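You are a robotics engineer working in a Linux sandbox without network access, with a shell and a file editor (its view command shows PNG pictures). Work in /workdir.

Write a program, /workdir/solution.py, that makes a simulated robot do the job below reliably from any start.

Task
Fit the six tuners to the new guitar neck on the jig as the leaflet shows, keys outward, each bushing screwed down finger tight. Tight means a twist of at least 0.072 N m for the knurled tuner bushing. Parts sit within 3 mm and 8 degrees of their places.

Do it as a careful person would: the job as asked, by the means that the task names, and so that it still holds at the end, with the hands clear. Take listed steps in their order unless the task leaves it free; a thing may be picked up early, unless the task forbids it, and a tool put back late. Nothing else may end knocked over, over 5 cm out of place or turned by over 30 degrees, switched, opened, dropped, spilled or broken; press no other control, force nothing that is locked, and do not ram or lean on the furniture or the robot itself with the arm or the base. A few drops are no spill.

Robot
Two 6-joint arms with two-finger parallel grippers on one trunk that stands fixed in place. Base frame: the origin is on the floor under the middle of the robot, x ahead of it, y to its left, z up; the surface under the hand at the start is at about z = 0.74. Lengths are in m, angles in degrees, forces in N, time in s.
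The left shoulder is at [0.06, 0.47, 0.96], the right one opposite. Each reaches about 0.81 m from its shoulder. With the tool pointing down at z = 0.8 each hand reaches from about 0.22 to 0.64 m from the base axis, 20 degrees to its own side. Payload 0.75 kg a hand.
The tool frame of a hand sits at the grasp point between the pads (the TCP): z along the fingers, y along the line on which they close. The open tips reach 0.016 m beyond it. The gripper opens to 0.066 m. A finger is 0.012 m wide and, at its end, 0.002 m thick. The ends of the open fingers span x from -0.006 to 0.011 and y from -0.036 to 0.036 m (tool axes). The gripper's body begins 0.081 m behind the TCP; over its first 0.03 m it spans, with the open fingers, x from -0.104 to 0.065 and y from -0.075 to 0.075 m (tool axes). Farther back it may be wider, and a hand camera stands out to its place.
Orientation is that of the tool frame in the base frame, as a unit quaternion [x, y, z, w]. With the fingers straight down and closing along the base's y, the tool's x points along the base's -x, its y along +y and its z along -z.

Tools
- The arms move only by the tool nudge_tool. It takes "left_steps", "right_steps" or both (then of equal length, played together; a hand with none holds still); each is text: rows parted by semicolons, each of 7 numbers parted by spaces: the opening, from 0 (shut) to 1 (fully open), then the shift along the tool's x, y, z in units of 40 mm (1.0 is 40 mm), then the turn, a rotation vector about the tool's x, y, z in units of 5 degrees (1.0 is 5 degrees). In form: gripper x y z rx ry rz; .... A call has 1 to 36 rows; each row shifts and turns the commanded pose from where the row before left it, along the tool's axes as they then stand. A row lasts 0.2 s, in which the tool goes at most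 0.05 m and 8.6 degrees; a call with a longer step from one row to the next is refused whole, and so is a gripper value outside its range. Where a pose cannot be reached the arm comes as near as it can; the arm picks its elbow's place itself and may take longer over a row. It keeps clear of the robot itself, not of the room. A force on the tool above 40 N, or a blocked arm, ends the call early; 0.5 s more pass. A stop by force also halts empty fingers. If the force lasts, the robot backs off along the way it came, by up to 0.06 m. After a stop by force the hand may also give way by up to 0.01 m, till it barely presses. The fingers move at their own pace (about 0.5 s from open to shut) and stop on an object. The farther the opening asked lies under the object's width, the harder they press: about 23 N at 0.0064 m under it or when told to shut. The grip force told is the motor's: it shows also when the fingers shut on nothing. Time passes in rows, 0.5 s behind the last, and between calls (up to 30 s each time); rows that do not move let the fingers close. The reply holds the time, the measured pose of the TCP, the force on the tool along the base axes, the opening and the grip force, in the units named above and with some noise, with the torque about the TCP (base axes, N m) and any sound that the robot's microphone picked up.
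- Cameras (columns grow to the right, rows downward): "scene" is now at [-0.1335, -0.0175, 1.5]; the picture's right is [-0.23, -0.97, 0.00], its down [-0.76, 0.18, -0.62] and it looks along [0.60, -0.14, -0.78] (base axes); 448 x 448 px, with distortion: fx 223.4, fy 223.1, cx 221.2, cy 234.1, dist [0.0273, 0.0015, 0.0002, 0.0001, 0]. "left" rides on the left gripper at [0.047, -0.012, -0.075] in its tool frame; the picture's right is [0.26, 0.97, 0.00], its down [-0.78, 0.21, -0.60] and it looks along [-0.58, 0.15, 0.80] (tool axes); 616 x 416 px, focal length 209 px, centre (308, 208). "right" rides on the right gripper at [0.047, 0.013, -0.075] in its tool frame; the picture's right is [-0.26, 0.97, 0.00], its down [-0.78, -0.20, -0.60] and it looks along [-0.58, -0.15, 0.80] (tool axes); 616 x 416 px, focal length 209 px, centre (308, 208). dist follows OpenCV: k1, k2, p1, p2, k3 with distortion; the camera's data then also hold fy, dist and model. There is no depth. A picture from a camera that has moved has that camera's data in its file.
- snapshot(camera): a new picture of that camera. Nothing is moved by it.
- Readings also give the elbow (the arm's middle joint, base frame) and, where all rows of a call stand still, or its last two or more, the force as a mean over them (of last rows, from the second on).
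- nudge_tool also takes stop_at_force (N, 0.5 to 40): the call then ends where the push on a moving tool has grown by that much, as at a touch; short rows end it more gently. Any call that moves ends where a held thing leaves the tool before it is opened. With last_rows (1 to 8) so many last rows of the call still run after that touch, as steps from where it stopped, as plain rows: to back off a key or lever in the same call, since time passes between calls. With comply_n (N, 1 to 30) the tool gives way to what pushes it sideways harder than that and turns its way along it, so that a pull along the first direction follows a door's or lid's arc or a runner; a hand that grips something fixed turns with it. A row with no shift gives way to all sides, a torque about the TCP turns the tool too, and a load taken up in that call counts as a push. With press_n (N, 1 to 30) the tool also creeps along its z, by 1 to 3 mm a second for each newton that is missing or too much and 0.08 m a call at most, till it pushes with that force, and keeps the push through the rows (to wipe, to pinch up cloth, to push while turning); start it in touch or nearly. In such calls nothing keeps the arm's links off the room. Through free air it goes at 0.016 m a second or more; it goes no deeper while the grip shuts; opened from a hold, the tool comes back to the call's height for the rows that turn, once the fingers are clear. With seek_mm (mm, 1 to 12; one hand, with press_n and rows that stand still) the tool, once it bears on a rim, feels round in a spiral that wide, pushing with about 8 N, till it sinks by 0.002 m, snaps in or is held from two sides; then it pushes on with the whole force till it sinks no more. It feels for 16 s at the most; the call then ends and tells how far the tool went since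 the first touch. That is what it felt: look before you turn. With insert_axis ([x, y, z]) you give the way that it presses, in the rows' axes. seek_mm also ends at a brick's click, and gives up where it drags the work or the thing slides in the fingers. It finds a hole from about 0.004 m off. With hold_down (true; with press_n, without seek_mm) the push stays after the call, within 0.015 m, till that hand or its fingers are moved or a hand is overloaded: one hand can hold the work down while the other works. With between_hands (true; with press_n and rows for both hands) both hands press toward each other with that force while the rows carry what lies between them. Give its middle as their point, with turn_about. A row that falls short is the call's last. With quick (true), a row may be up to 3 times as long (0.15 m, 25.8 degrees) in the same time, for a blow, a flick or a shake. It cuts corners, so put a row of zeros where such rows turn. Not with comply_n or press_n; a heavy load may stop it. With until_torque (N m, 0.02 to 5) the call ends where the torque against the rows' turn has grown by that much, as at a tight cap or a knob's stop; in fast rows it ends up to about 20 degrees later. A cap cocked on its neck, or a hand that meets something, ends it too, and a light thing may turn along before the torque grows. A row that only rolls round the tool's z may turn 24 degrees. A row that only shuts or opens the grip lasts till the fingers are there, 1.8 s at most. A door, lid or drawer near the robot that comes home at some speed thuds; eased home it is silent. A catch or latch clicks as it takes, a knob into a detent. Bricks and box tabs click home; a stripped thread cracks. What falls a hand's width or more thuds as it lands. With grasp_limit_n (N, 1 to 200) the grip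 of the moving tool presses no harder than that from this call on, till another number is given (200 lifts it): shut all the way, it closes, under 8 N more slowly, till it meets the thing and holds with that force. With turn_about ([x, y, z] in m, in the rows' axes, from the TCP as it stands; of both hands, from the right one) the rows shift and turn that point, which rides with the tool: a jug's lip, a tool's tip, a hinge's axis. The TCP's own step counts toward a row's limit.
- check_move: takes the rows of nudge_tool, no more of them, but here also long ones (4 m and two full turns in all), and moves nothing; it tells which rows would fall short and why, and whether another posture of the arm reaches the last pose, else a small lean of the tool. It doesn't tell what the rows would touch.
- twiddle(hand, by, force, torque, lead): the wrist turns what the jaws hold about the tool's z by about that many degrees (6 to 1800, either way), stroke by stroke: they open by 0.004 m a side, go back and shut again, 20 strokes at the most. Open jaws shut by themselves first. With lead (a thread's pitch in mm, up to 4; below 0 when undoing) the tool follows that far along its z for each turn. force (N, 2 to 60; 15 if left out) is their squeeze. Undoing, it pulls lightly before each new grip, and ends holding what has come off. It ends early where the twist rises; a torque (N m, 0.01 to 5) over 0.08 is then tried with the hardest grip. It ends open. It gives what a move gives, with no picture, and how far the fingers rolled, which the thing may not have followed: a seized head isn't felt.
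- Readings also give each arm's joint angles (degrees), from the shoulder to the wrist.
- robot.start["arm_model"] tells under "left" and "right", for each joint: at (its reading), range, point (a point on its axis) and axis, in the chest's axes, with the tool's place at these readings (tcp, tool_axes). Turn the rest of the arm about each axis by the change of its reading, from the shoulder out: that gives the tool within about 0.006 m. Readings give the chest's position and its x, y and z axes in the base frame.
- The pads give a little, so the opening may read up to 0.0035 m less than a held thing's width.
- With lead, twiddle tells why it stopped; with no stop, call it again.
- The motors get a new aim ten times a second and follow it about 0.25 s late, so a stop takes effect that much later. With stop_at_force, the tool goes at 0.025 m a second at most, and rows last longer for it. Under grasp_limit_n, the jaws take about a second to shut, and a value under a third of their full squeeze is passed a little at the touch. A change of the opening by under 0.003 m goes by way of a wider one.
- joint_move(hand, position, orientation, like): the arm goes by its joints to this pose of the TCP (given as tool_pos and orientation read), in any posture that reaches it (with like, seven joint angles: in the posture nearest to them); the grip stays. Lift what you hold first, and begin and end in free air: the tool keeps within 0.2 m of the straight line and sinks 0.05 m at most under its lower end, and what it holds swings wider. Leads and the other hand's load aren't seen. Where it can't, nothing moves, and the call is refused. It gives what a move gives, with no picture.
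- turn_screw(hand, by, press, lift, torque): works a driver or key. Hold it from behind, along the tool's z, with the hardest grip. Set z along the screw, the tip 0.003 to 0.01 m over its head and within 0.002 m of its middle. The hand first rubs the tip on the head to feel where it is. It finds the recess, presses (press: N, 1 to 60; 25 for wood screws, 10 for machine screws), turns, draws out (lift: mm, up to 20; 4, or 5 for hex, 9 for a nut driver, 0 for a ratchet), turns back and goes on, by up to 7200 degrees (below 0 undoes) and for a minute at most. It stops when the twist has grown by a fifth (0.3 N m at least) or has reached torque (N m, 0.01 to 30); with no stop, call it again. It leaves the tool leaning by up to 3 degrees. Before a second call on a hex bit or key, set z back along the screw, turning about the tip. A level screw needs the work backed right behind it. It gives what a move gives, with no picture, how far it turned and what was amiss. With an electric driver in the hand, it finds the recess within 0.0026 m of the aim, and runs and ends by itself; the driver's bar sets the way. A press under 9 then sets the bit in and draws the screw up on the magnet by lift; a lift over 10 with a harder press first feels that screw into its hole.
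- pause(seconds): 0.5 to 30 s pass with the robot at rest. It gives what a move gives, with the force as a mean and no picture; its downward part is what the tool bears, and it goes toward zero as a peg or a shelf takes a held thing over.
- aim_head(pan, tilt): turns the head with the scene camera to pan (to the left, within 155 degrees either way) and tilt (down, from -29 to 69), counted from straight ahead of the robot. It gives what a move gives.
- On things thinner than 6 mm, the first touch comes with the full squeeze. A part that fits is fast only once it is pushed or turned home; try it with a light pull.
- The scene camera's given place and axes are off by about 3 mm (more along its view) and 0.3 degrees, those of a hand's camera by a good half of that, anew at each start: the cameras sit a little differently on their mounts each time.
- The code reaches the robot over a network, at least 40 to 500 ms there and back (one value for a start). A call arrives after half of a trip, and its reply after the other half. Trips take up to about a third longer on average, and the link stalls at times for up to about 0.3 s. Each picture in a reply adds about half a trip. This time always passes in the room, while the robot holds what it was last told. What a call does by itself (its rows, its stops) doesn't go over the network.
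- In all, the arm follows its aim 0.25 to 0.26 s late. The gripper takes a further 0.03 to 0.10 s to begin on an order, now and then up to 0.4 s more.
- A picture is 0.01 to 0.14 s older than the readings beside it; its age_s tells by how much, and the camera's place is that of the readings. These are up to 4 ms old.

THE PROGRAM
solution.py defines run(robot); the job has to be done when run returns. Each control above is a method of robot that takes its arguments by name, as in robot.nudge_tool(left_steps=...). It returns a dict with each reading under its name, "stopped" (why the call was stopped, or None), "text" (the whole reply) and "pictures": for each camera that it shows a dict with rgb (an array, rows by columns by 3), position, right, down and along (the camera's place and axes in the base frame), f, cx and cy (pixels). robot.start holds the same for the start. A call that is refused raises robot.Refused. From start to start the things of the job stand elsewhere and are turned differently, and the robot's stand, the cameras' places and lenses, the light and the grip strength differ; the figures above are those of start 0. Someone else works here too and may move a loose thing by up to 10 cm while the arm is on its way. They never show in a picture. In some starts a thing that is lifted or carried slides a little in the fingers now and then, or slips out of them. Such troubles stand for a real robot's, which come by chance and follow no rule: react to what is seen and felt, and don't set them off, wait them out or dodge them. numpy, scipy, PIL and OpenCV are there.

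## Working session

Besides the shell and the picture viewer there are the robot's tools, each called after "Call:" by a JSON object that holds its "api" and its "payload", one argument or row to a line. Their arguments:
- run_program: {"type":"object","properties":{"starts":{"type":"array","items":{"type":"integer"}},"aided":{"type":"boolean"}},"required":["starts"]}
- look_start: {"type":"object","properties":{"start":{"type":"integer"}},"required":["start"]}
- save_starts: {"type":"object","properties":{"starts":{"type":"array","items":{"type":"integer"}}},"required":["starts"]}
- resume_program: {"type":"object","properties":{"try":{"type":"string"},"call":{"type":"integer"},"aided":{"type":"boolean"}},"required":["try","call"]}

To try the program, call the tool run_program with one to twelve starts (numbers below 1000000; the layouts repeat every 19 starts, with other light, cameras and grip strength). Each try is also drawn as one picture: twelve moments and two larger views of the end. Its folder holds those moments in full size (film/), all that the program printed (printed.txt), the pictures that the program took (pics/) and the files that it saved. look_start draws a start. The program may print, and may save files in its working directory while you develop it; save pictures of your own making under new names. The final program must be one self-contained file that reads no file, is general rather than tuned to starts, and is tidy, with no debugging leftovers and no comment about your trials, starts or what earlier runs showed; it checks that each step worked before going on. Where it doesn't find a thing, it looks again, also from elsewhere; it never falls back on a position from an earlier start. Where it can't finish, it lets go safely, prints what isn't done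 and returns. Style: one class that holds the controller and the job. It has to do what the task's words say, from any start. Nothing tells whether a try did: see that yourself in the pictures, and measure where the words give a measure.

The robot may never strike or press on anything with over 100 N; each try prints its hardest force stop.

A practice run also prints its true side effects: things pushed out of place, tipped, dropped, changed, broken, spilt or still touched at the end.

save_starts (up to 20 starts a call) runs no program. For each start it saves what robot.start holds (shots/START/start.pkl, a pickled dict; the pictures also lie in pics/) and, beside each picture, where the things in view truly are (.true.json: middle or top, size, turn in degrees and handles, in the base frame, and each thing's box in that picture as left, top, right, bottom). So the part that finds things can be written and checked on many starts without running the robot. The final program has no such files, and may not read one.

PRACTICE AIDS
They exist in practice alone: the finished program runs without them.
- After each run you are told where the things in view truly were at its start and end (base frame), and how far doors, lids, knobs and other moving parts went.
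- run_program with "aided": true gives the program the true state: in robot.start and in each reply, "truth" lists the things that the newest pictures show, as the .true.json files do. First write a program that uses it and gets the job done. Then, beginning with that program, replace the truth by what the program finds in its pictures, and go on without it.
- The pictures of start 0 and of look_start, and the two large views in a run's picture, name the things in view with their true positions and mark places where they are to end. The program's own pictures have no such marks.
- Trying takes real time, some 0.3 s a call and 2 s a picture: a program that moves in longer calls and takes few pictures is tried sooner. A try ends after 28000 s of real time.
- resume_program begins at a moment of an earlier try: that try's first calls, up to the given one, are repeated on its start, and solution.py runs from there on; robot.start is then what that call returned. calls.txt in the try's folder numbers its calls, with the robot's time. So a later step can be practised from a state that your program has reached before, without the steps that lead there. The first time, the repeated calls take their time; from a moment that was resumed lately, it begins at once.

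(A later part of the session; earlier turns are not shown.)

```bash
cd /workdir && ls -la . src dev tools cache runs
```

```text
.:
total 48
drwxr-xr-x 10 agent agent 4096 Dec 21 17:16 .
drwxr-xr-x 22 root  root  4096 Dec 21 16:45 ..
drwxr-xr-x  2 agent agent 4096 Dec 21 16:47 cache
drwxr-xr-x  3 agent agent 4096 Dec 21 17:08 dev
drwxr-xr-x  2 agent agent 4096 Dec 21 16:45 pics
drwxr-xr-x 20 agent agent 4096 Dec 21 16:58 runs
drwxr-xr-x 21 agent agent 4096 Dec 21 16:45 shots
-rw-r--r--  1 agent agent 1967 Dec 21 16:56 solution.py
drwxr-xr-x  2 agent agent 4096 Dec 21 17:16 src
drwxr-xr-x  3 agent agent 4096 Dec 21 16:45 start0
drwxr-xr-x  2 agent agent 4096 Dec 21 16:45 tools

cache:
total 68
drwxr-xr-x  2 agent agent  4096 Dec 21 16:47 .
drwxr-xr-x 10 agent agent  4096 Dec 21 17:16 ..
-rw-r--r--  1 agent agent 58604 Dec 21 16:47 cal7.pkl

dev:
total 104
drwxr-xr-x  3 agent agent 4096 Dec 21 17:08 .
drwxr-xr-x 10 agent agent 4096 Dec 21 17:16 ..
drwxr-xr-x  2 agent agent 4096 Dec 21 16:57 __pycache__
-rw-r--r--  1 agent agent 4789 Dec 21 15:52 cal1.py
-rw-r--r--  1 agent agent 2055 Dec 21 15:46 cal2.py
-rw-r--r--  1 agent agent 1265 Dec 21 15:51 cal3.py
-rw-r--r--  1 agent agent  929 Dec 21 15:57 cal4.py
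-rw-r--r--  1 agent agent 2356 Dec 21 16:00 cal5.py
-rw-r--r--  1 agent agent 4601 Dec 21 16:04 cal6.py
-rw-r--r--  1 agent agent 4876 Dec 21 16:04 cal6b.py
-rw-r--r--  1 agent agent 2134 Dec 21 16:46 cal7.py
-rw-r--r--  1 agent agent 2083 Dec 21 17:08 col1.py
-rw-r--r--  1 agent agent 1806 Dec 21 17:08 data.py
-rw-r--r--  1 agent agent 4662 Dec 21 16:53 fit1.py
-rw-r--r--  1 agent agent 2484 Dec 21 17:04 fit2.py
-rw-r--r--  1 agent agent 2228 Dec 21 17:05 fit3.py
-rw-r--r--  1 agent agent 1602 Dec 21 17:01 fr1.py
-rw-r--r--  1 agent agent 5325 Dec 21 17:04 geo.py
-rw-r--r--  1 agent agent 2598 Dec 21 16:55 kin.py
-rw-r--r--  1 agent agent  762 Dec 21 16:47 look1.py
-rw-r--r--  1 agent agent 2924 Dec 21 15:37 rig.py

runs:
total 80
drwxr-xr-x 20 agent agent 4096 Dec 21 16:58 .
drwxr-xr-x 10 agent agent 4096 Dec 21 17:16 ..
drwxr-xr-x  2 agent agent 4096 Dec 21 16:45 002_start0
drwxr-xr-x  2 agent agent 4096 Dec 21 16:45 003_start0
drwxr-xr-x  2 agent agent 4096 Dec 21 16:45 004_start1
drwxr-xr-x  2 agent agent 4096 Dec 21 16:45 004_start12
drwxr-xr-x  2 agent agent 4096 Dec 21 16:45 004_start6
drwxr-xr-x  2 agent agent 4096 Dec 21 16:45 004_start7
drwxr-xr-x  2 agent agent 4096 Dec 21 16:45 005_start0
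drwxr-xr-x  2 agent agent 4096 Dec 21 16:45 005_start16
drwxr-xr-x  2 agent agent 4096 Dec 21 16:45 005_start9
drwxr-xr-x  2 agent agent 4096 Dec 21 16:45 006_start0
drwxr-xr-x  2 agent agent 4096 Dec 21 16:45 006_start16
drwxr-xr-x  2 agent agent 4096 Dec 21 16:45 006_start6
drwxr-xr-x  2 agent agent 4096 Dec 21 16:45 006_start9
drwxr-xr-x  4 agent agent 4096 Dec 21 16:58 007_start0
drwxr-xr-x  4 agent agent 4096 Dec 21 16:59 007_start1
drwxr-xr-x  4 agent agent 4096 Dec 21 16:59 007_start2
drwxr-xr-x  4 agent agent 4096 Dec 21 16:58 007_start3
drwxr-xr-x  4 agent agent 4096 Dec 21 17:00 007_start4

src:
total 44
drwxr-xr-x  2 agent agent  4096 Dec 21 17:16 .
drwxr-xr-x 10 agent agent  4096 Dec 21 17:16 ..
-rw-r--r--  1 agent agent  8768 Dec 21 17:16 a_base.py
-rw-r--r--  1 agent agent 10030 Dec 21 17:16 b_shapes.py
-rw-r--r--  1 agent agent  8452 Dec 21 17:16 c_vision.py

tools:
total 12
drwxr-xr-x  2 agent agent 4096 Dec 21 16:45 .
drwxr-xr-x 10 agent agent 4096 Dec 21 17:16 ..
-rw-r--r--  1 agent agent  739 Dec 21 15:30 mont.py
```

```bash
cd /workdir && cat src/a_base.py
```

```text
"""Fits six tuners to a guitar neck on its jig and screws their bushings down.

The arms are soft and their readings are some degrees off, so the program measures
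everything with the hand cameras: the jig, the parts board and the neck serve as
landmarks from which each arm is calibrated as it works. Poses are 4 x 4 matrices in
the base frame, in metres and radians; the shapes of things are given in millimetres.
"""
from types import SimpleNamespace as Record

import cv2
import numpy as np

MM = 0.001
DEG = np.pi / 180
UP = np.array([0.0, 0.0, 1.0])
TABLE = 0.74
HANDS = ("left", "right")


# ---------------------------------------------------------------- poses

def turn(vector):
    """The rotation matrix of a rotation vector."""
    return cv2.Rodrigues(np.asarray(vector, float))[0]


def quaternion(rotation):
    vector = turn_vector(rotation)
    angle = np.linalg.norm(vector)
    return np.r_[vector * np.sinc(angle / (2 * np.pi)) / 2, np.cos(angle / 2)]


def turn_vector(rotation):
    """The rotation vector of a rotation matrix."""
    skew = rotation - rotation.T
    sine = np.array([skew[2, 1], skew[0, 2], skew[1, 0]]) / 2
    cosine = (np.trace(rotation) - 1) / 2
    if cosine < -0.99:
        return cv2.Rodrigues(np.ascontiguousarray(rotation))[0].ravel()
    return sine / np.sinc(np.arctan2(np.linalg.norm(sine), cosine) / np.pi)


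def about(axis, angle):
    """Rotations about axis 0, 1 or 2, for one angle or an array of them."""
    angle = np.asarray(angle, float)
    result = np.zeros(angle.shape + (3, 3))
    a, b = (axis + 1) % 3, (axis + 2) % 3
    result[..., axis, axis] = 1
    result[..., a, a] = result[..., b, b] = np.cos(angle)
    result[..., b, a] = np.sin(angle)
    result[..., a, b] = -np.sin(angle)
    return result


def frame(rotation=np.eye(3), origin=(0, 0, 0)):
    rotation, origin = np.asarray(rotation, float), np.asarray(origin, float)
    pose = np.zeros(np.broadcast_shapes(rotation.shape[:-2], origin.shape[:-1]) + (4, 4))
    pose[..., :3, :3], pose[..., :3, 3], pose[..., 3, 3] = rotation, origin, 1
    return pose


def inverse(pose):
    return np.linalg.inv(pose)


def carry(pose, points):
    """Points given in a frame (or in several), as seen from outside it."""
    points = np.asarray(points, float)
    if points.ndim == 1:
        return pose[..., :3, :3] @ points + pose[..., :3, 3]
    return points @ np.swapaxes(pose[..., :3, :3], -1, -2) + pose[..., None, :3, 3]


def shifted(pose, shift):
    return frame(pose[..., :3, :3], pose[..., :3, 3] + shift)


def stepped(pose, step):
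    """A pose shifted by step[:3] and turned about its own origin by step[3:]."""
    return frame(turn(step[3:]) @ pose[:3, :3], pose[:3, 3] + step[:3])


def step_to(pose, goal):
    return np.r_[goal[:3, 3] - pose[:3, 3], turn_vector(goal[:3, :3] @ pose[:3, :3].T)]


def swung(pose, vector, pivot):
    """A pose turned by a rotation vector about a point."""
    rotation = turn(vector)
    return frame(rotation @ pose[:3, :3], pivot + rotation @ (pose[:3, 3] - pivot))


def leaning(heading, lean):
    """The tool's axes with its fingers leaning toward a heading, the camera beneath."""
    return about(2, heading) @ about(1, np.pi - np.asarray(lean))


def tilt(pose):
    return np.arccos(np.clip(pose[..., 2, 2], -1, 1))


def wrap(angle):
    return (angle + np.pi) % (2 * np.pi) - np.pi


def unit(vectors):
    return vectors / (np.linalg.norm(vectors, axis=-1, keepdims=True) + 1e-12)


def distance(a, b):
    return np.linalg.norm(np.asarray(a) - b, axis=-1)


def lattice(*axes):
    """All combinations of the given values, one to a row."""
    return np.stack(np.meshgrid(*axes, indexing="ij"), -1).reshape(-1, len(axes))


# ---------------------------------------------------------------- arms

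SHOULDER = {"left": np.array([0.06, 0.47, 0.96]), "right": np.array([0.06, -0.47, 0.96])}
JOINT_SIGNS = {"left": np.array([-1, 1, 1, -1, 1, -1]), "right": np.ones(6)}
JOINT_LOW = np.array([-175, -104, 2, -175, -105, -175]) * DEG
JOINT_HIGH = np.array([175, 70, 178, 175, 126, 175]) * DEG
UPPER_ARM = np.array([0.05955, 0, 0.3])
FOREARM = 0.3
HAND_LENGTH = 0.1997
FULL_OPENING = 0.066
ROW_SHIFT, ROW_TURN = 0.04, 5 * DEG
FINGERTIP = np.array([3.5, 0, 16.25]) * MM


def forward(hand, joints):
    """The tool's pose, and a point on each joint's axis with the axis itself."""
    base = about(2, joints[0])
    elbow = SHOULDER[hand] + base @ about(1, joints[1]) @ UPPER_ARM
    forearm = base @ about(1, joints[1] + joints[2])
    wrist = elbow + FOREARM * forearm[:, 2]
    rolled = forearm @ about(2, joints[3])
    tool = rolled @ about(1, joints[4]) @ about(2, joints[5])
    points = np.array([SHOULDER[hand], SHOULDER[hand], elbow, wrist, wrist, wrist])
    axes = np.array([UP, base[:, 1], base[:, 1], forearm[:, 2], rolled[:, 1], tool[:, 2]])
    return frame(tool, wrist + HAND_LENGTH * tool[:, 2]), points, axes


def jacobian(hand, joints):
    tool, points, axes = forward(hand, joints)
    return np.hstack([np.cross(axes, tool[:3, 3] - points), axes]).T


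def backward(hand, tool):
    """The joint angles for one tool pose or many; not a number where out of reach."""
    wrist = tool[..., :3, 3] - HAND_LENGTH * tool[..., :3, 2] - SHOULDER[hand]
    heading = np.arctan2(wrist[..., 1], wrist[..., 0])
    upper, crank = np.linalg.norm(UPPER_ARM), np.arctan2(UPPER_ARM[0], UPPER_ARM[2])
    cosine = ((wrist ** 2).sum(-1) - upper ** 2 - FOREARM ** 2) / (2 * upper * FOREARM)
    bend = np.arccos(np.where(abs(cosine) < 1, cosine, np.nan))
    shoulder = (np.arctan2(np.hypot(wrist[..., 0], wrist[..., 1]), wrist[..., 2]) - crank
                - np.arctan2(FOREARM * np.sin(bend), upper + FOREARM * np.cos(bend)))
    forearm = about(2, heading) @ about(1, shoulder + bend + crank)
    rest = np.swapaxes(forearm, -1, -2) @ tool[..., :3, :3]
    return np.stack([heading, shoulder, bend + crank,
                     np.arctan2(rest[..., 1, 2], rest[..., 0, 2]), tilt(rest),
                     np.arctan2(rest[..., 2, 1], -rest[..., 2, 0])], -1)


def leeway(joints):
    """How far a posture is from the limits, a straight elbow and a straight wrist."""
    low = np.array([-100, -60, 31, -100, 13, -165]) * DEG
    high = np.array([100, 69.5, 140, 100, 118, 165]) * DEG
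    return np.nan_to_num(np.minimum(joints - low, high - joints).min(-1), nan=-1)


def weight_torques(hand, joints):
    """Roughly what the arm's own weight asks of each joint, in N m."""
    tool, points, axes = forward(hand, joints)
    centres = [(points[1] + points[2]) / 2, (points[2] + points[3]) / 2, carry(tool, [0, 0, -0.12])]
    torques = np.zeros(6)
    for centre, weight, count in zip(centres, (12, 12, 9), (2, 3, 5)):
        torques[:count] += (np.cross(centre - points, -weight * UP) * axes).sum(1)[:count]
    return torques


def read_joints(reply, hand):
    """The joint angles of a reply, sharpened by its finer reading of the tool's position."""
    joints = np.radians(reply[hand + "_joint angles"])[[0, 1, 3, 4, 5, 6]] * JOINT_SIGNS[hand]
    rates = jacobian(hand, joints)[:3]
    miss = reply[hand + "_tool_pos"] - forward(hand, joints)[0][:3, 3]
    return joints + rates.T @ np.linalg.solve(rates @ rates.T + 0.02 * np.eye(3), miss)


# The errors of an arm: five terms for each joint's reading, then small steps of the base,
# the links and the flange, a part that holds only near one posture, and the camera's mount.
ARM_SPREAD = np.r_[np.array([1.2, 1.2, 1.2, 3.5, 2.5, 4]) * DEG, [0.006] * 6, [0.005] * 12,
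                   [0, 0.0005, 0.001, 0.005, 0.005, 0], [6 * MM] * 3, [0.4 * DEG] * 2,
                   [1 * MM] * 3, [0.3 * DEG] * 2, [0.5 * MM] * 3, [0.15 * DEG] * 3,
                   [1.7 * MM] * 3, [0.17 * DEG] * 3] + 1e-6
JOINT_TERMS, FRAME_TERMS, LOCAL_TERMS, MOUNT_TERMS = slice(30), slice(30, 46), slice(40, 46), slice(46, 52)


def error_model(hand, joints, errors):
    """The true joint angles, a further small step of the tool, and the tool's step per error."""
    swing = joints - [0, 0.7, 1.2, 0, 0.9, 0]
    basis = np.array([np.ones(6), swing, np.sin(swing), np.cos(swing) - 1,
                      weight_torques(hand, joints) - [0, 10, 4, 0, 0, 0]])
    true = joints + (basis * errors[JOINT_TERMS].reshape(5, 6)).sum(0)
    tool, points, axes = forward(hand, true)
    rates = np.zeros((len(errors), 6))
    rates[JOINT_TERMS] = (basis[:, :, None] * jacobian(hand, true).T).reshape(30, 6)
    rates[30:33, :3] = np.eye(3)
    rates[33:35] = np.hstack([np.cross(np.eye(3)[:2], tool[:3, 3] - points[0]), np.eye(3)[:2]])
    rates[35:38, :3] = unit(points[2] - points[1]), axes[3], axes[5]
    rates[38:40, 3:] = tool[:3, :2].T
    rates[LOCAL_TERMS] = np.eye(6)
    return true, errors[FRAME_TERMS] @ rates[FRAME_TERMS], rates.T
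```

```bash
cd /workdir && cat src/b_shapes.py
```

```text
# ---------------------------------------------------------------- shapes

TABLETOP, WOOD, FELT, BLUE, BLACK, ROSEWOOD, PEARL, HOLE, CORK, STEEL, CREAM, BRASS, FINGER = range(13)

# Colours against the grey table: log of red to green, of blue to green, and of brightness.
COLOURS = {TABLETOP: (0, 0, 0), WOOD: (0.2, -0.38, 0.3), FELT: (-0.51, -0.26, -0.32),
           BLUE: (-0.3, 0.45, -0.4), BLACK: (0.13, -0.15, -1.35), ROSEWOOD: (0.22, -0.12, -0.46),
           PEARL: (0.03, -0.08, 0.7), HOLE: (0.2, -0.15, -1.6), CORK: (0.28, -0.45, 0.1)}

# The blend of red, green and blue that falls at the outer edge of a material; where it is
# zero, any change of colour counts.
CONTRAST = np.zeros((13, 3))
CONTRAST[[WOOD, FELT, BLUE]] = (1.4, 0, -1.4), (-1, 0.3, 0), (-1, -0.3, 0.5)
CONTRAST[[BLACK, HOLE, FINGER]] = -0.4
CONTRAST[PEARL] = 0.4


def ring(radius, corners=16):
    angles = np.arange(corners) * 2 * np.pi / corners
    return radius * np.c_[np.cos(angles), np.sin(angles)]


def oblong(x0, x1, y0, y1):
    (x0, x1), (y0, y1) = sorted((x0, x1)), sorted((y0, y1))
    return np.array([(x0, y0), (x1, y0), (x1, y1), (x0, y1)], float)


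def rounded(length, width, radius):
    centres = oblong(-1, 1, -1, 1)[[2, 3, 0, 1]] * [length / 2 - radius, width / 2 - radius]
    arc = ring(radius, 12)
    return np.vstack([centre + arc[np.arange(3 * k, 3 * k + 4) % 12] for k, centre in enumerate(centres)])


def block(outline, low, high, stuff, spacing=2, top=None, pose=np.eye(4), edges="top side foot"):
    """A convex block over an outline (in mm), with points along the edges that can be tracked."""
    count = len(outline)
    lower = np.c_[outline, np.full(count, low)] * MM
    upper = np.c_[outline if top is None else top, np.full(count, high)] * MM
    sides = unit(np.cross(np.roll(lower, -1, 0) - lower, upper - lower))
    samples = [np.zeros((0, 12))]
    for k in range(count):
        after = (k + 1) % count
        for kind, start, end, other in (("top", upper[k], upper[after], UP),
                                        ("foot", lower[k], lower[after], -UP),
                                        ("side", lower[k], upper[k], sides[k - 1])):
            if kind in edges:
                number = max(1, round(distance(start, end) / (spacing * MM)))
                points = start + ((np.arange(number) + 0.5) / number)[:, None] * (end - start)
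                samples.append(np.c_[points, np.tile(np.r_[unit(end - start), sides[k], other], (number, 1))])
    samples = np.vstack(samples).reshape(-1, 4, 3) @ pose[:3, :3].T
    samples[:, 0] += pose[:3, 3]
    normals = np.vstack([sides, UP, -UP]) @ pose[:3, :3].T
    offsets = np.r_[(sides * lower).sum(1), high * MM, -low * MM] + normals @ pose[:3, 3]
    return Record(samples=samples, normals=normals, offsets=offsets, stuff=stuff,
                  corners=carry(pose, np.vstack([lower, upper])), flat=high - low < 0.2)


def patch(outline, height, stuff, spacing=2):
    """A mark that lies flat on a surface."""
    return block(outline, height - 0.05, height + 0.05, stuff, spacing, edges="top")


def shape(*blocks):
    samples = np.vstack([b.samples for b in blocks])
    solid = [b for b in blocks if not b.flat]
    return Record(blocks=solid, patches=[b for b in blocks if b.flat],
                  points=samples[:, 0], tangents=samples[:, 1], faces=samples[:, 2:],
                  stuff=np.concatenate([np.full(len(b.samples), b.stuff) for b in blocks]),
                  flat=np.concatenate([np.full(len(b.samples), b.flat) for b in blocks]),
                  normals=np.vstack([b.normals for b in solid]),
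                  offsets=np.concatenate([b.offsets for b in solid]),
                  firsts=np.cumsum([0] + [len(b.offsets) for b in solid[:-1]]),
                  corners=np.vstack([b.corners for b in solid]), outlines={})


def cast(body, eye, points):
    """Where the rays from an eye through points first meet a shape (1 is at the point), and on what."""
    rates = (points - eye) @ body.normals.T
    ways = (body.offsets - body.normals @ eye) / np.where(rates == 0, 1e-12, rates)
    enter = np.maximum.reduceat(np.where(rates < 0, ways, -np.inf), body.firsts, axis=1)
    leave = np.minimum.reduceat(np.where(rates < 0, np.inf, ways), body.firsts, axis=1)
    enter = np.where((enter < leave) & (enter > 0), enter, np.inf)
    first = enter.min(1)
    stuff = np.array([b.stuff for b in body.blocks])[enter.argmin(1)]
    return first, np.where(np.isfinite(first), stuff, TABLETOP)


def outline(body, eye):
    """The edge points of a shape that show from an eye (all in the shape's frame)."""
    sight = eye - body.points
    facing = (body.faces * sight[:, None]).sum(2) > 0
    rim = facing[:, 0] != facing[:, 1]
    sharp = (body.faces[:, 0] * body.faces[:, 1]).sum(1) < 0.6
    index = np.flatnonzero(np.where(body.flat, facing[:, 1], rim | (facing.all(1) & sharp)))
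    first = cast(body, eye, body.points[index])[0]
    index = index[(1 - first) * np.linalg.norm(sight[index], axis=1) < 0.3 * MM]
    points, stuff, flat = body.points[index], body.stuff[index], body.flat[index]
    outward = unit(np.cross(body.tangents[index], sight[index]))
    away = np.where(flat[:, None], body.faces[index, 0], body.faces[index].sum(1))
    outward *= np.sign((outward * away).sum(1))[:, None]
    behind = cast(body, eye, points + 0.4 * MM * outward)[1]
    return Record(points=points, tangents=body.tangents[index], outward=outward, stuff=stuff,
                  border=flat | (behind != stuff))


def some(edges, chosen):
    return Record(**{name: values[chosen] for name, values in vars(edges).items()})


# The jig's frame lies on the table under its middle, with y toward the pockets.
JIG_TOP, POCKET_WALL = 20, 3
POCKETS = [(side * 24, 257 - 42 * row) for side in (1, -1) for row in range(3)]


def jig_shape():
    blocks = [block(oblong(-50, 50, -315, 315), 0, JIG_TOP, WOOD, 6, edges="top")]
    for x, y in POCKETS:
        out = np.sign(x)
        walls = [oblong(-13.5, 13.5, end * 11.5, end * 14.5) for end in (-1, 1)]
        walls += [oblong(out * 10.5, out * 13.5, end * 5.6, end * 11.5) for end in (-1, 1)]
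        walls += [oblong(-out * 10.5, -out * 13.5, -11.5, 11.5)]
        blocks += [block(wall + (x, y), JIG_TOP, JIG_TOP + POCKET_WALL, BLUE, 3, edges="top foot") for wall in walls]
    blocks += [block(oblong(side * 28.5, side * 40.5, -306, -266), JIG_TOP, 37, CORK, edges="") for side in (-1, 1)]
    return shape(*blocks, block(oblong(-28.5, 28.5, -306, -266), JIG_TOP, 27, CORK, edges=""))


BOARD_TOP = 12
PEGS = lattice((-105, -64), (-52, 0, 52))


def board_shape():
    return shape(block(oblong(-135, 135, -90, 90), 0, BOARD_TOP, WOOD, edges=""),
                 patch(oblong(-130, 130, -85, 85), BOARD_TOP, FELT, 4),
                 *[block(ring(3, 8) + peg, BOARD_TOP, BOARD_TOP + 6, WOOD, edges="") for peg in PEGS])


# The neck's frame lies between the two holes nearest its tip, level with its back.
NECK_REST, HEAD_TOP, FRETBOARD_TOP = 27, 18.8, 25


def neck_shape():
    half = np.array([(21.4, -126.8), (36.9, -103.8), (41, 33.4), (30, 41.7)])
    frets = -132 - 630 * (1 - 2 ** (-np.arange(22) / 12))
    blocks = [block(np.vstack([half, (0, 47.6), half[::-1] * (-1, 1)]), 4, HEAD_TOP, BLACK, 4, edges="top"),
              block([(27.7, -588), (21.4, -132), (-21.4, -132), (-27.7, -588)], 0, FRETBOARD_TOP, ROSEWOOD, 6, edges="top"),
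              block(oblong(-21.4, 21.4, -132, -126.8), 4, 26.5, PEARL, 4, edges="top"),
              patch(np.array([(5.6, 27), (0, 37), (-5.6, 27), (0, 17)]), HEAD_TOP, PEARL)]
    blocks += [patch(ring(5.1, 10) + (x, y - POCKETS[0][1]), HEAD_TOP, HOLE, 4) for x, y in POCKETS]
    blocks += [patch(oblong(-18, 18, y - 0.9, y + 0.9), FRETBOARD_TOP, PEARL, 12) for y in frets[1:]]
    blocks += [patch(ring(3.3, 8) + (0, frets[k - 1:k + 1].mean()), FRETBOARD_TOP, PEARL, 4) for k in (3, 5, 7, 9, 15, 17, 19)]
    return shape(*blocks)


# A tuner stands on the middle of its housing, with x toward the key and z up the post.
HOUSING_TOP, POST_TOP = 11, 40


def tuner_shape():
    along_key = frame([[0, 0, 1], [1, 0, 0], [0, 1, 0]], [0, 0, 6 * MM])
    return shape(block(rounded(19.7, 21.7, 3.4), 0, HOUSING_TOP - 0.3, STEEL, 2.5),
                 block(ring(3.8, 12), HOUSING_TOP - 0.3, 17, STEEL, 3, edges="side"),
                 block(ring(2.3, 12), 17, POST_TOP, STEEL, 2.5, edges="top side"),
                 block(ring(1.3, 8), 10, 23, STEEL, 3, pose=along_key, edges="side"),
                 block(rounded(14, 19, 5.8) + (30, 0), 4.5, 7.5, CREAM, 2.5, edges="top foot"))


# A bushing stands on the end of its sleeve, with z toward its knurled head.
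SLEEVE_TOP, BUSHING_TOP = 8, 15


def bushing_shape():
    return shape(block(ring(3.7), 0, SLEEVE_TOP, BRASS, edges="foot side"),
                 block(ring(7.5, 24), SLEEVE_TOP, SLEEVE_TOP + 1, BRASS, edges="foot"),
                 block(ring(7.1, 24), SLEEVE_TOP + 1, BUSHING_TOP, BRASS, edges="top side"),
                 patch(ring(2.65, 12), BUSHING_TOP, HOLE),
                 block(ring(2.8, 12), -0.05, 0.05, HOLE, edges="top", pose=frame(about(0, np.pi))))


def finger_shape(opening):
    """Both fingers in the tool's frame, at an opening in metres."""
    blocks = []
    for side in (-1, 1):
        def section(x0, x1, inner, outer):
            return oblong(x0, x1, side * (opening / MM / 2 + inner), side * (opening / MM / 2 + outer))
        middle, shoulder = section(-18.3, 17.7, 4.8, 22.1), section(-25, 26, 4.8, 27)
        blocks += [block(middle, -30, 16.25, FINGER, 1.5, section(-1.4, 8.5, 0.07, 1.5), edges="top side"),
                   block(shoulder, -46, -30, FINGER, top=middle, edges=""),
                   block(shoulder, -66, -46, FINGER, edges=""),
                   block(section(-20, 20, 4.8, 28), -81, -66, FINGER, edges="")]
    return shape(*blocks)


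SHAPES = dict(jig=jig_shape(), board=board_shape(), neck=neck_shape(), tuner=tuner_shape(), bushing=bushing_shape())
LANDMARKS = ("jig", "board", "neck")
```

```bash
cd /workdir && cat src/c_vision.py
```

```text
# ---------------------------------------------------------------- pictures

def make_view(picture):
    """A picture with its camera's data and an empty mask of what is hidden in it."""
    axes = np.array([picture["right"], picture["down"], picture["along"]], float).T
    left, _, right = np.linalg.svd(axes)
    image = np.asarray(picture["rgb"], np.float32)
    return Record(image=image, pose=frame(left @ right, picture["position"]),
                  focal=np.array([picture["f"], picture.get("fy", picture["f"])]),
                  centre=np.array([picture["cx"], picture["cy"]]) - 0.5,
                  bulge=picture.get("dist", (0, 0))[:2], hidden=np.zeros(image.shape[:2], np.uint8))


def project(view, points):
    local = (points - view.pose[:3, 3]) @ view.pose[:3, :3]
    flat = local[..., :2] / np.maximum(local[..., 2:], 1e-3)
    if view.bulge[0]:
        square = np.minimum((flat ** 2).sum(-1, keepdims=True), 4)
        flat = flat * (1 + view.bulge[0] * square + view.bulge[1] * square ** 2)
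    return flat * view.focal + view.centre


def rays(view, pixels):
    flat = (np.asarray(pixels, float) - view.centre) / view.focal
    return np.concatenate([flat, np.ones(flat.shape[:-1] + (1,))], -1) @ view.pose[:3, :3].T


def on_level(view, pixels, height):
    """The points at a height that show at these pixels."""
    ray = rays(view, pixels)
    return view.pose[:3, 3] + ray * ((height - view.pose[2, 3]) / np.minimum(ray[..., 2], -1e-3))[..., None]


def sample(image, pixels):
    """The image's values at a two-dimensional array of pixel positions."""
    return cv2.remap(image, np.clip(pixels, -9, 9999).astype(np.float32), None, cv2.INTER_LINEAR,
                     borderMode=cv2.BORDER_REPLICATE)


def shows(view, pixels, hidden=None):
    hidden = view.hidden if hidden is None else hidden
    height, width = hidden.shape
    column, row = np.moveaxis(np.clip(pixels, 0, (width - 1, height - 1)).round().astype(int), -1, 0)
    return (column > 1) & (column < width - 2) & (row > 1) & (row < height - 2) & (hidden[row, column] == 0)


def paint(canvas, view, blocks, pose, value=None, grow=0):
    """Fills the pixels that blocks cover, with a value or with their material."""
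    eye, along = view.pose[:3, 3], view.pose[:3, 2]
    for item in blocks:
        corners = carry(pose, item.corners)
        depth = (corners - eye) @ along - 5 * MM
        if depth.min() < 0:
            near, far = lattice(np.flatnonzero(depth < 0), np.flatnonzero(depth >= 0)).T
            share = (depth[far] / (depth[far] - depth[near]))[:, None]
            corners = np.vstack([corners[depth >= 0], corners[far] + share * (corners[near] - corners[far])])
        if len(corners):
            hull = cv2.convexHull((project(view, corners) * 8).astype(np.int32))
            colour = int(item.stuff if value is None else value)
            cv2.fillConvexPoly(canvas, hull, colour, shift=3)
            if grow:
                cv2.polylines(canvas, [hull], True, colour, 2 * grow, shift=3)


def tones(image):
    """Log of red to green, of blue to green, and of brightness."""
    red, green, blue = np.moveaxis(np.log(image + 6), -1, 0)
    return np.stack([red - green, blue - green, green], -1)


def find_edges(view, edges, pose, reach, hidden=None):
    """Seeks a shape's edges in a picture, up to a number of pixels from where a pose puts them.

    Gives for each edge point its place, how its pixel moves with it, how far off the
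    edge was found, and how distinct that edge is.
    """
    points = carry(pose, edges.points)
    pixels = project(view, points)
    seen = shows(view, pixels, hidden)
    edges, points, pixels = some(edges, seen), points[seen], pixels[seen]
    if not len(points):
        return Record(points=points, rates=points, misses=np.zeros(0), strength=np.zeros(0), stuff=edges.stuff)
    moves = (project(view, points[:, None] + 1e-5 * np.eye(3)) - pixels[:, None]) / 1e-5
    along = unit(np.einsum("nk,nkp->np", edges.tangents @ pose[:3, :3].T, moves))
    across = along[:, ::-1] * (-1, 1)
    rates = np.einsum("nkp,np->nk", moves, across)
    flip = np.sign((rates * (edges.outward @ pose[:3, :3].T)).sum(1))[:, None]
    across, rates = across * flip, rates * flip
    offsets = np.arange(-reach - 1, reach + 1.01, 0.5)
    line = pixels[:, None] + offsets[:, None] * across[:, None]
    profile = sum(sample(view.image, line + k * along[:, None]) for k in (-0.8, 0, 0.8)) / 3
    fall = profile[:, :-2] - profile[:, 2:]
    level = profile[:, 1:-1] + 12
    brighter = (fall / level).mean(2, keepdims=True)
    colour = np.linalg.norm(fall - brighter * level, axis=2) * 2
    change = np.hypot(fall.mean(2), colour)
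    blend = CONTRAST[edges.stuff] * edges.border[:, None]
    change = np.where(blend.any(1)[:, None], np.einsum("nlc,nc->nl", fall, blend), change)
    offsets, inner = offsets[2:-2], change[:, 1:-1]
    peaks = (inner >= change[:, :-2]) & (inner >= change[:, 2:]) & (inner > 0)
    contrast = inner / np.sqrt(level[:, 1:-1].mean(2) * 100)
    best = np.where(peaks, np.sqrt(abs(contrast)) * np.exp(-0.5 * (offsets / reach) ** 2), 0).argmax(1)
    each = np.arange(len(best))
    before, peak, after = (change[each, best + k] for k in range(3))
    between = 0.25 * (before - after) / np.minimum(before - 2 * peak + after, -1e-6)
    return Record(points=points, rates=rates, misses=offsets[best] + np.clip(between, -0.25, 0.25),
                  strength=np.clip(contrast[each, best] * peaks[each, best] / 0.08 - 0.25, 0, 1), stuff=edges.stuff)


def edge_rows(found, pivot):
    """How the found edges' pixels move with a step of the shape about a pivot."""
    return np.hstack([found.rates, np.cross(found.points - pivot, found.rates)])


def edge_weights(found, reach, worth=50):
    """Weights that favour distinct, near edges and count them as so many separate ones at most."""
    weights = found.strength / (1 + (found.misses / max(reach / 3, 0.45)) ** 2) ** 2
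    return weights * min(1, worth / max(weights.sum(), 1)) / max(0.35, reach / 6) ** 2


def agreement(found):
    """The share of a shape's edge points that lie on an edge of the picture."""
    return float(np.mean(found.strength * np.exp(-0.5 * (found.misses / 0.7) ** 2))) if len(found.misses) else 0.0


def surface_points(body, generator, count=700):
    """Points over a shape and the table round it, as seen from above, with their materials."""
    low, high = body.corners.min(0) - 0.025, body.corners.max(0) + 0.025
    points = generator.uniform(low, high, (count, 3)) * (1, 1, 0)
    eye = np.array([0, 0, 100.0])
    first, stuff = cast(body, eye, points)
    points[:, 2] = np.where(np.isfinite(first), (1 - first) * eye[2], 0)
    for mark in body.patches:
        stuff[(points @ mark.normals[:-2].T < mark.offsets[:-2]).all(1)] = mark.stuff
    return points, stuff


def likeness(view, grey, materials):
    """For each material, how much each pixel looks like it; a half where hidden."""
    shades = tones(cv2.GaussianBlur(view.image, (0, 0), 0.8)) - grey
    maps = np.zeros((13,) + view.hidden.shape, np.float32)
    for stuff in materials:
        maps[stuff] = np.exp(-0.5 * (((shades - COLOURS[stuff]) / (0.13, 0.13, 0.55)) ** 2).sum(2))
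    maps[:, view.hidden > 0] = 0.4
    maps[:, [0, -1]] = maps[:, :, [0, -1]] = 0.4
    return maps


def hunt(view, maps, points, stuff, pose, spread, generator):
    """The step of a shape, within a covariance, that lays its surface on the right colours."""
    root = np.linalg.cholesky(spread + 1e-12 * np.eye(6))
    arms = points @ pose[:3, :3].T
    height, width = view.hidden.shape

    def scores(draws):
        steps = (draws @ root.T)[:, None]
        swing = np.cross(steps[..., 3:], arms)
        moved = pose[:3, 3] + steps[..., :3] + arms + swing + np.cross(steps[..., 3:], swing) / 2
        pixels = np.clip(project(view, moved), 0, (width - 1, height - 1)).round().astype(int)
        return maps[stuff, pixels[..., 1], pixels[..., 0]].mean(1) - 0.002 * (draws ** 2).sum(1)

    draws = generator.normal(size=(2500, 6)) * 1.3
    for jitter in (0.4, 0.25, 0.15, 0.1, 0.06, 0.04, 0.02):
        best = draws[np.argsort(-scores(draws))[:40]]
        pairs = generator.integers(40, size=(3, 500))
        draws = best[pairs[0]] + 0.4 * (best[pairs[1]] - best[pairs[2]]) + generator.normal(size=(500, 6)) * jitter / 2
        draws = np.vstack([best, draws])
    return root @ best[0], scores(best[:1])[0]
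```

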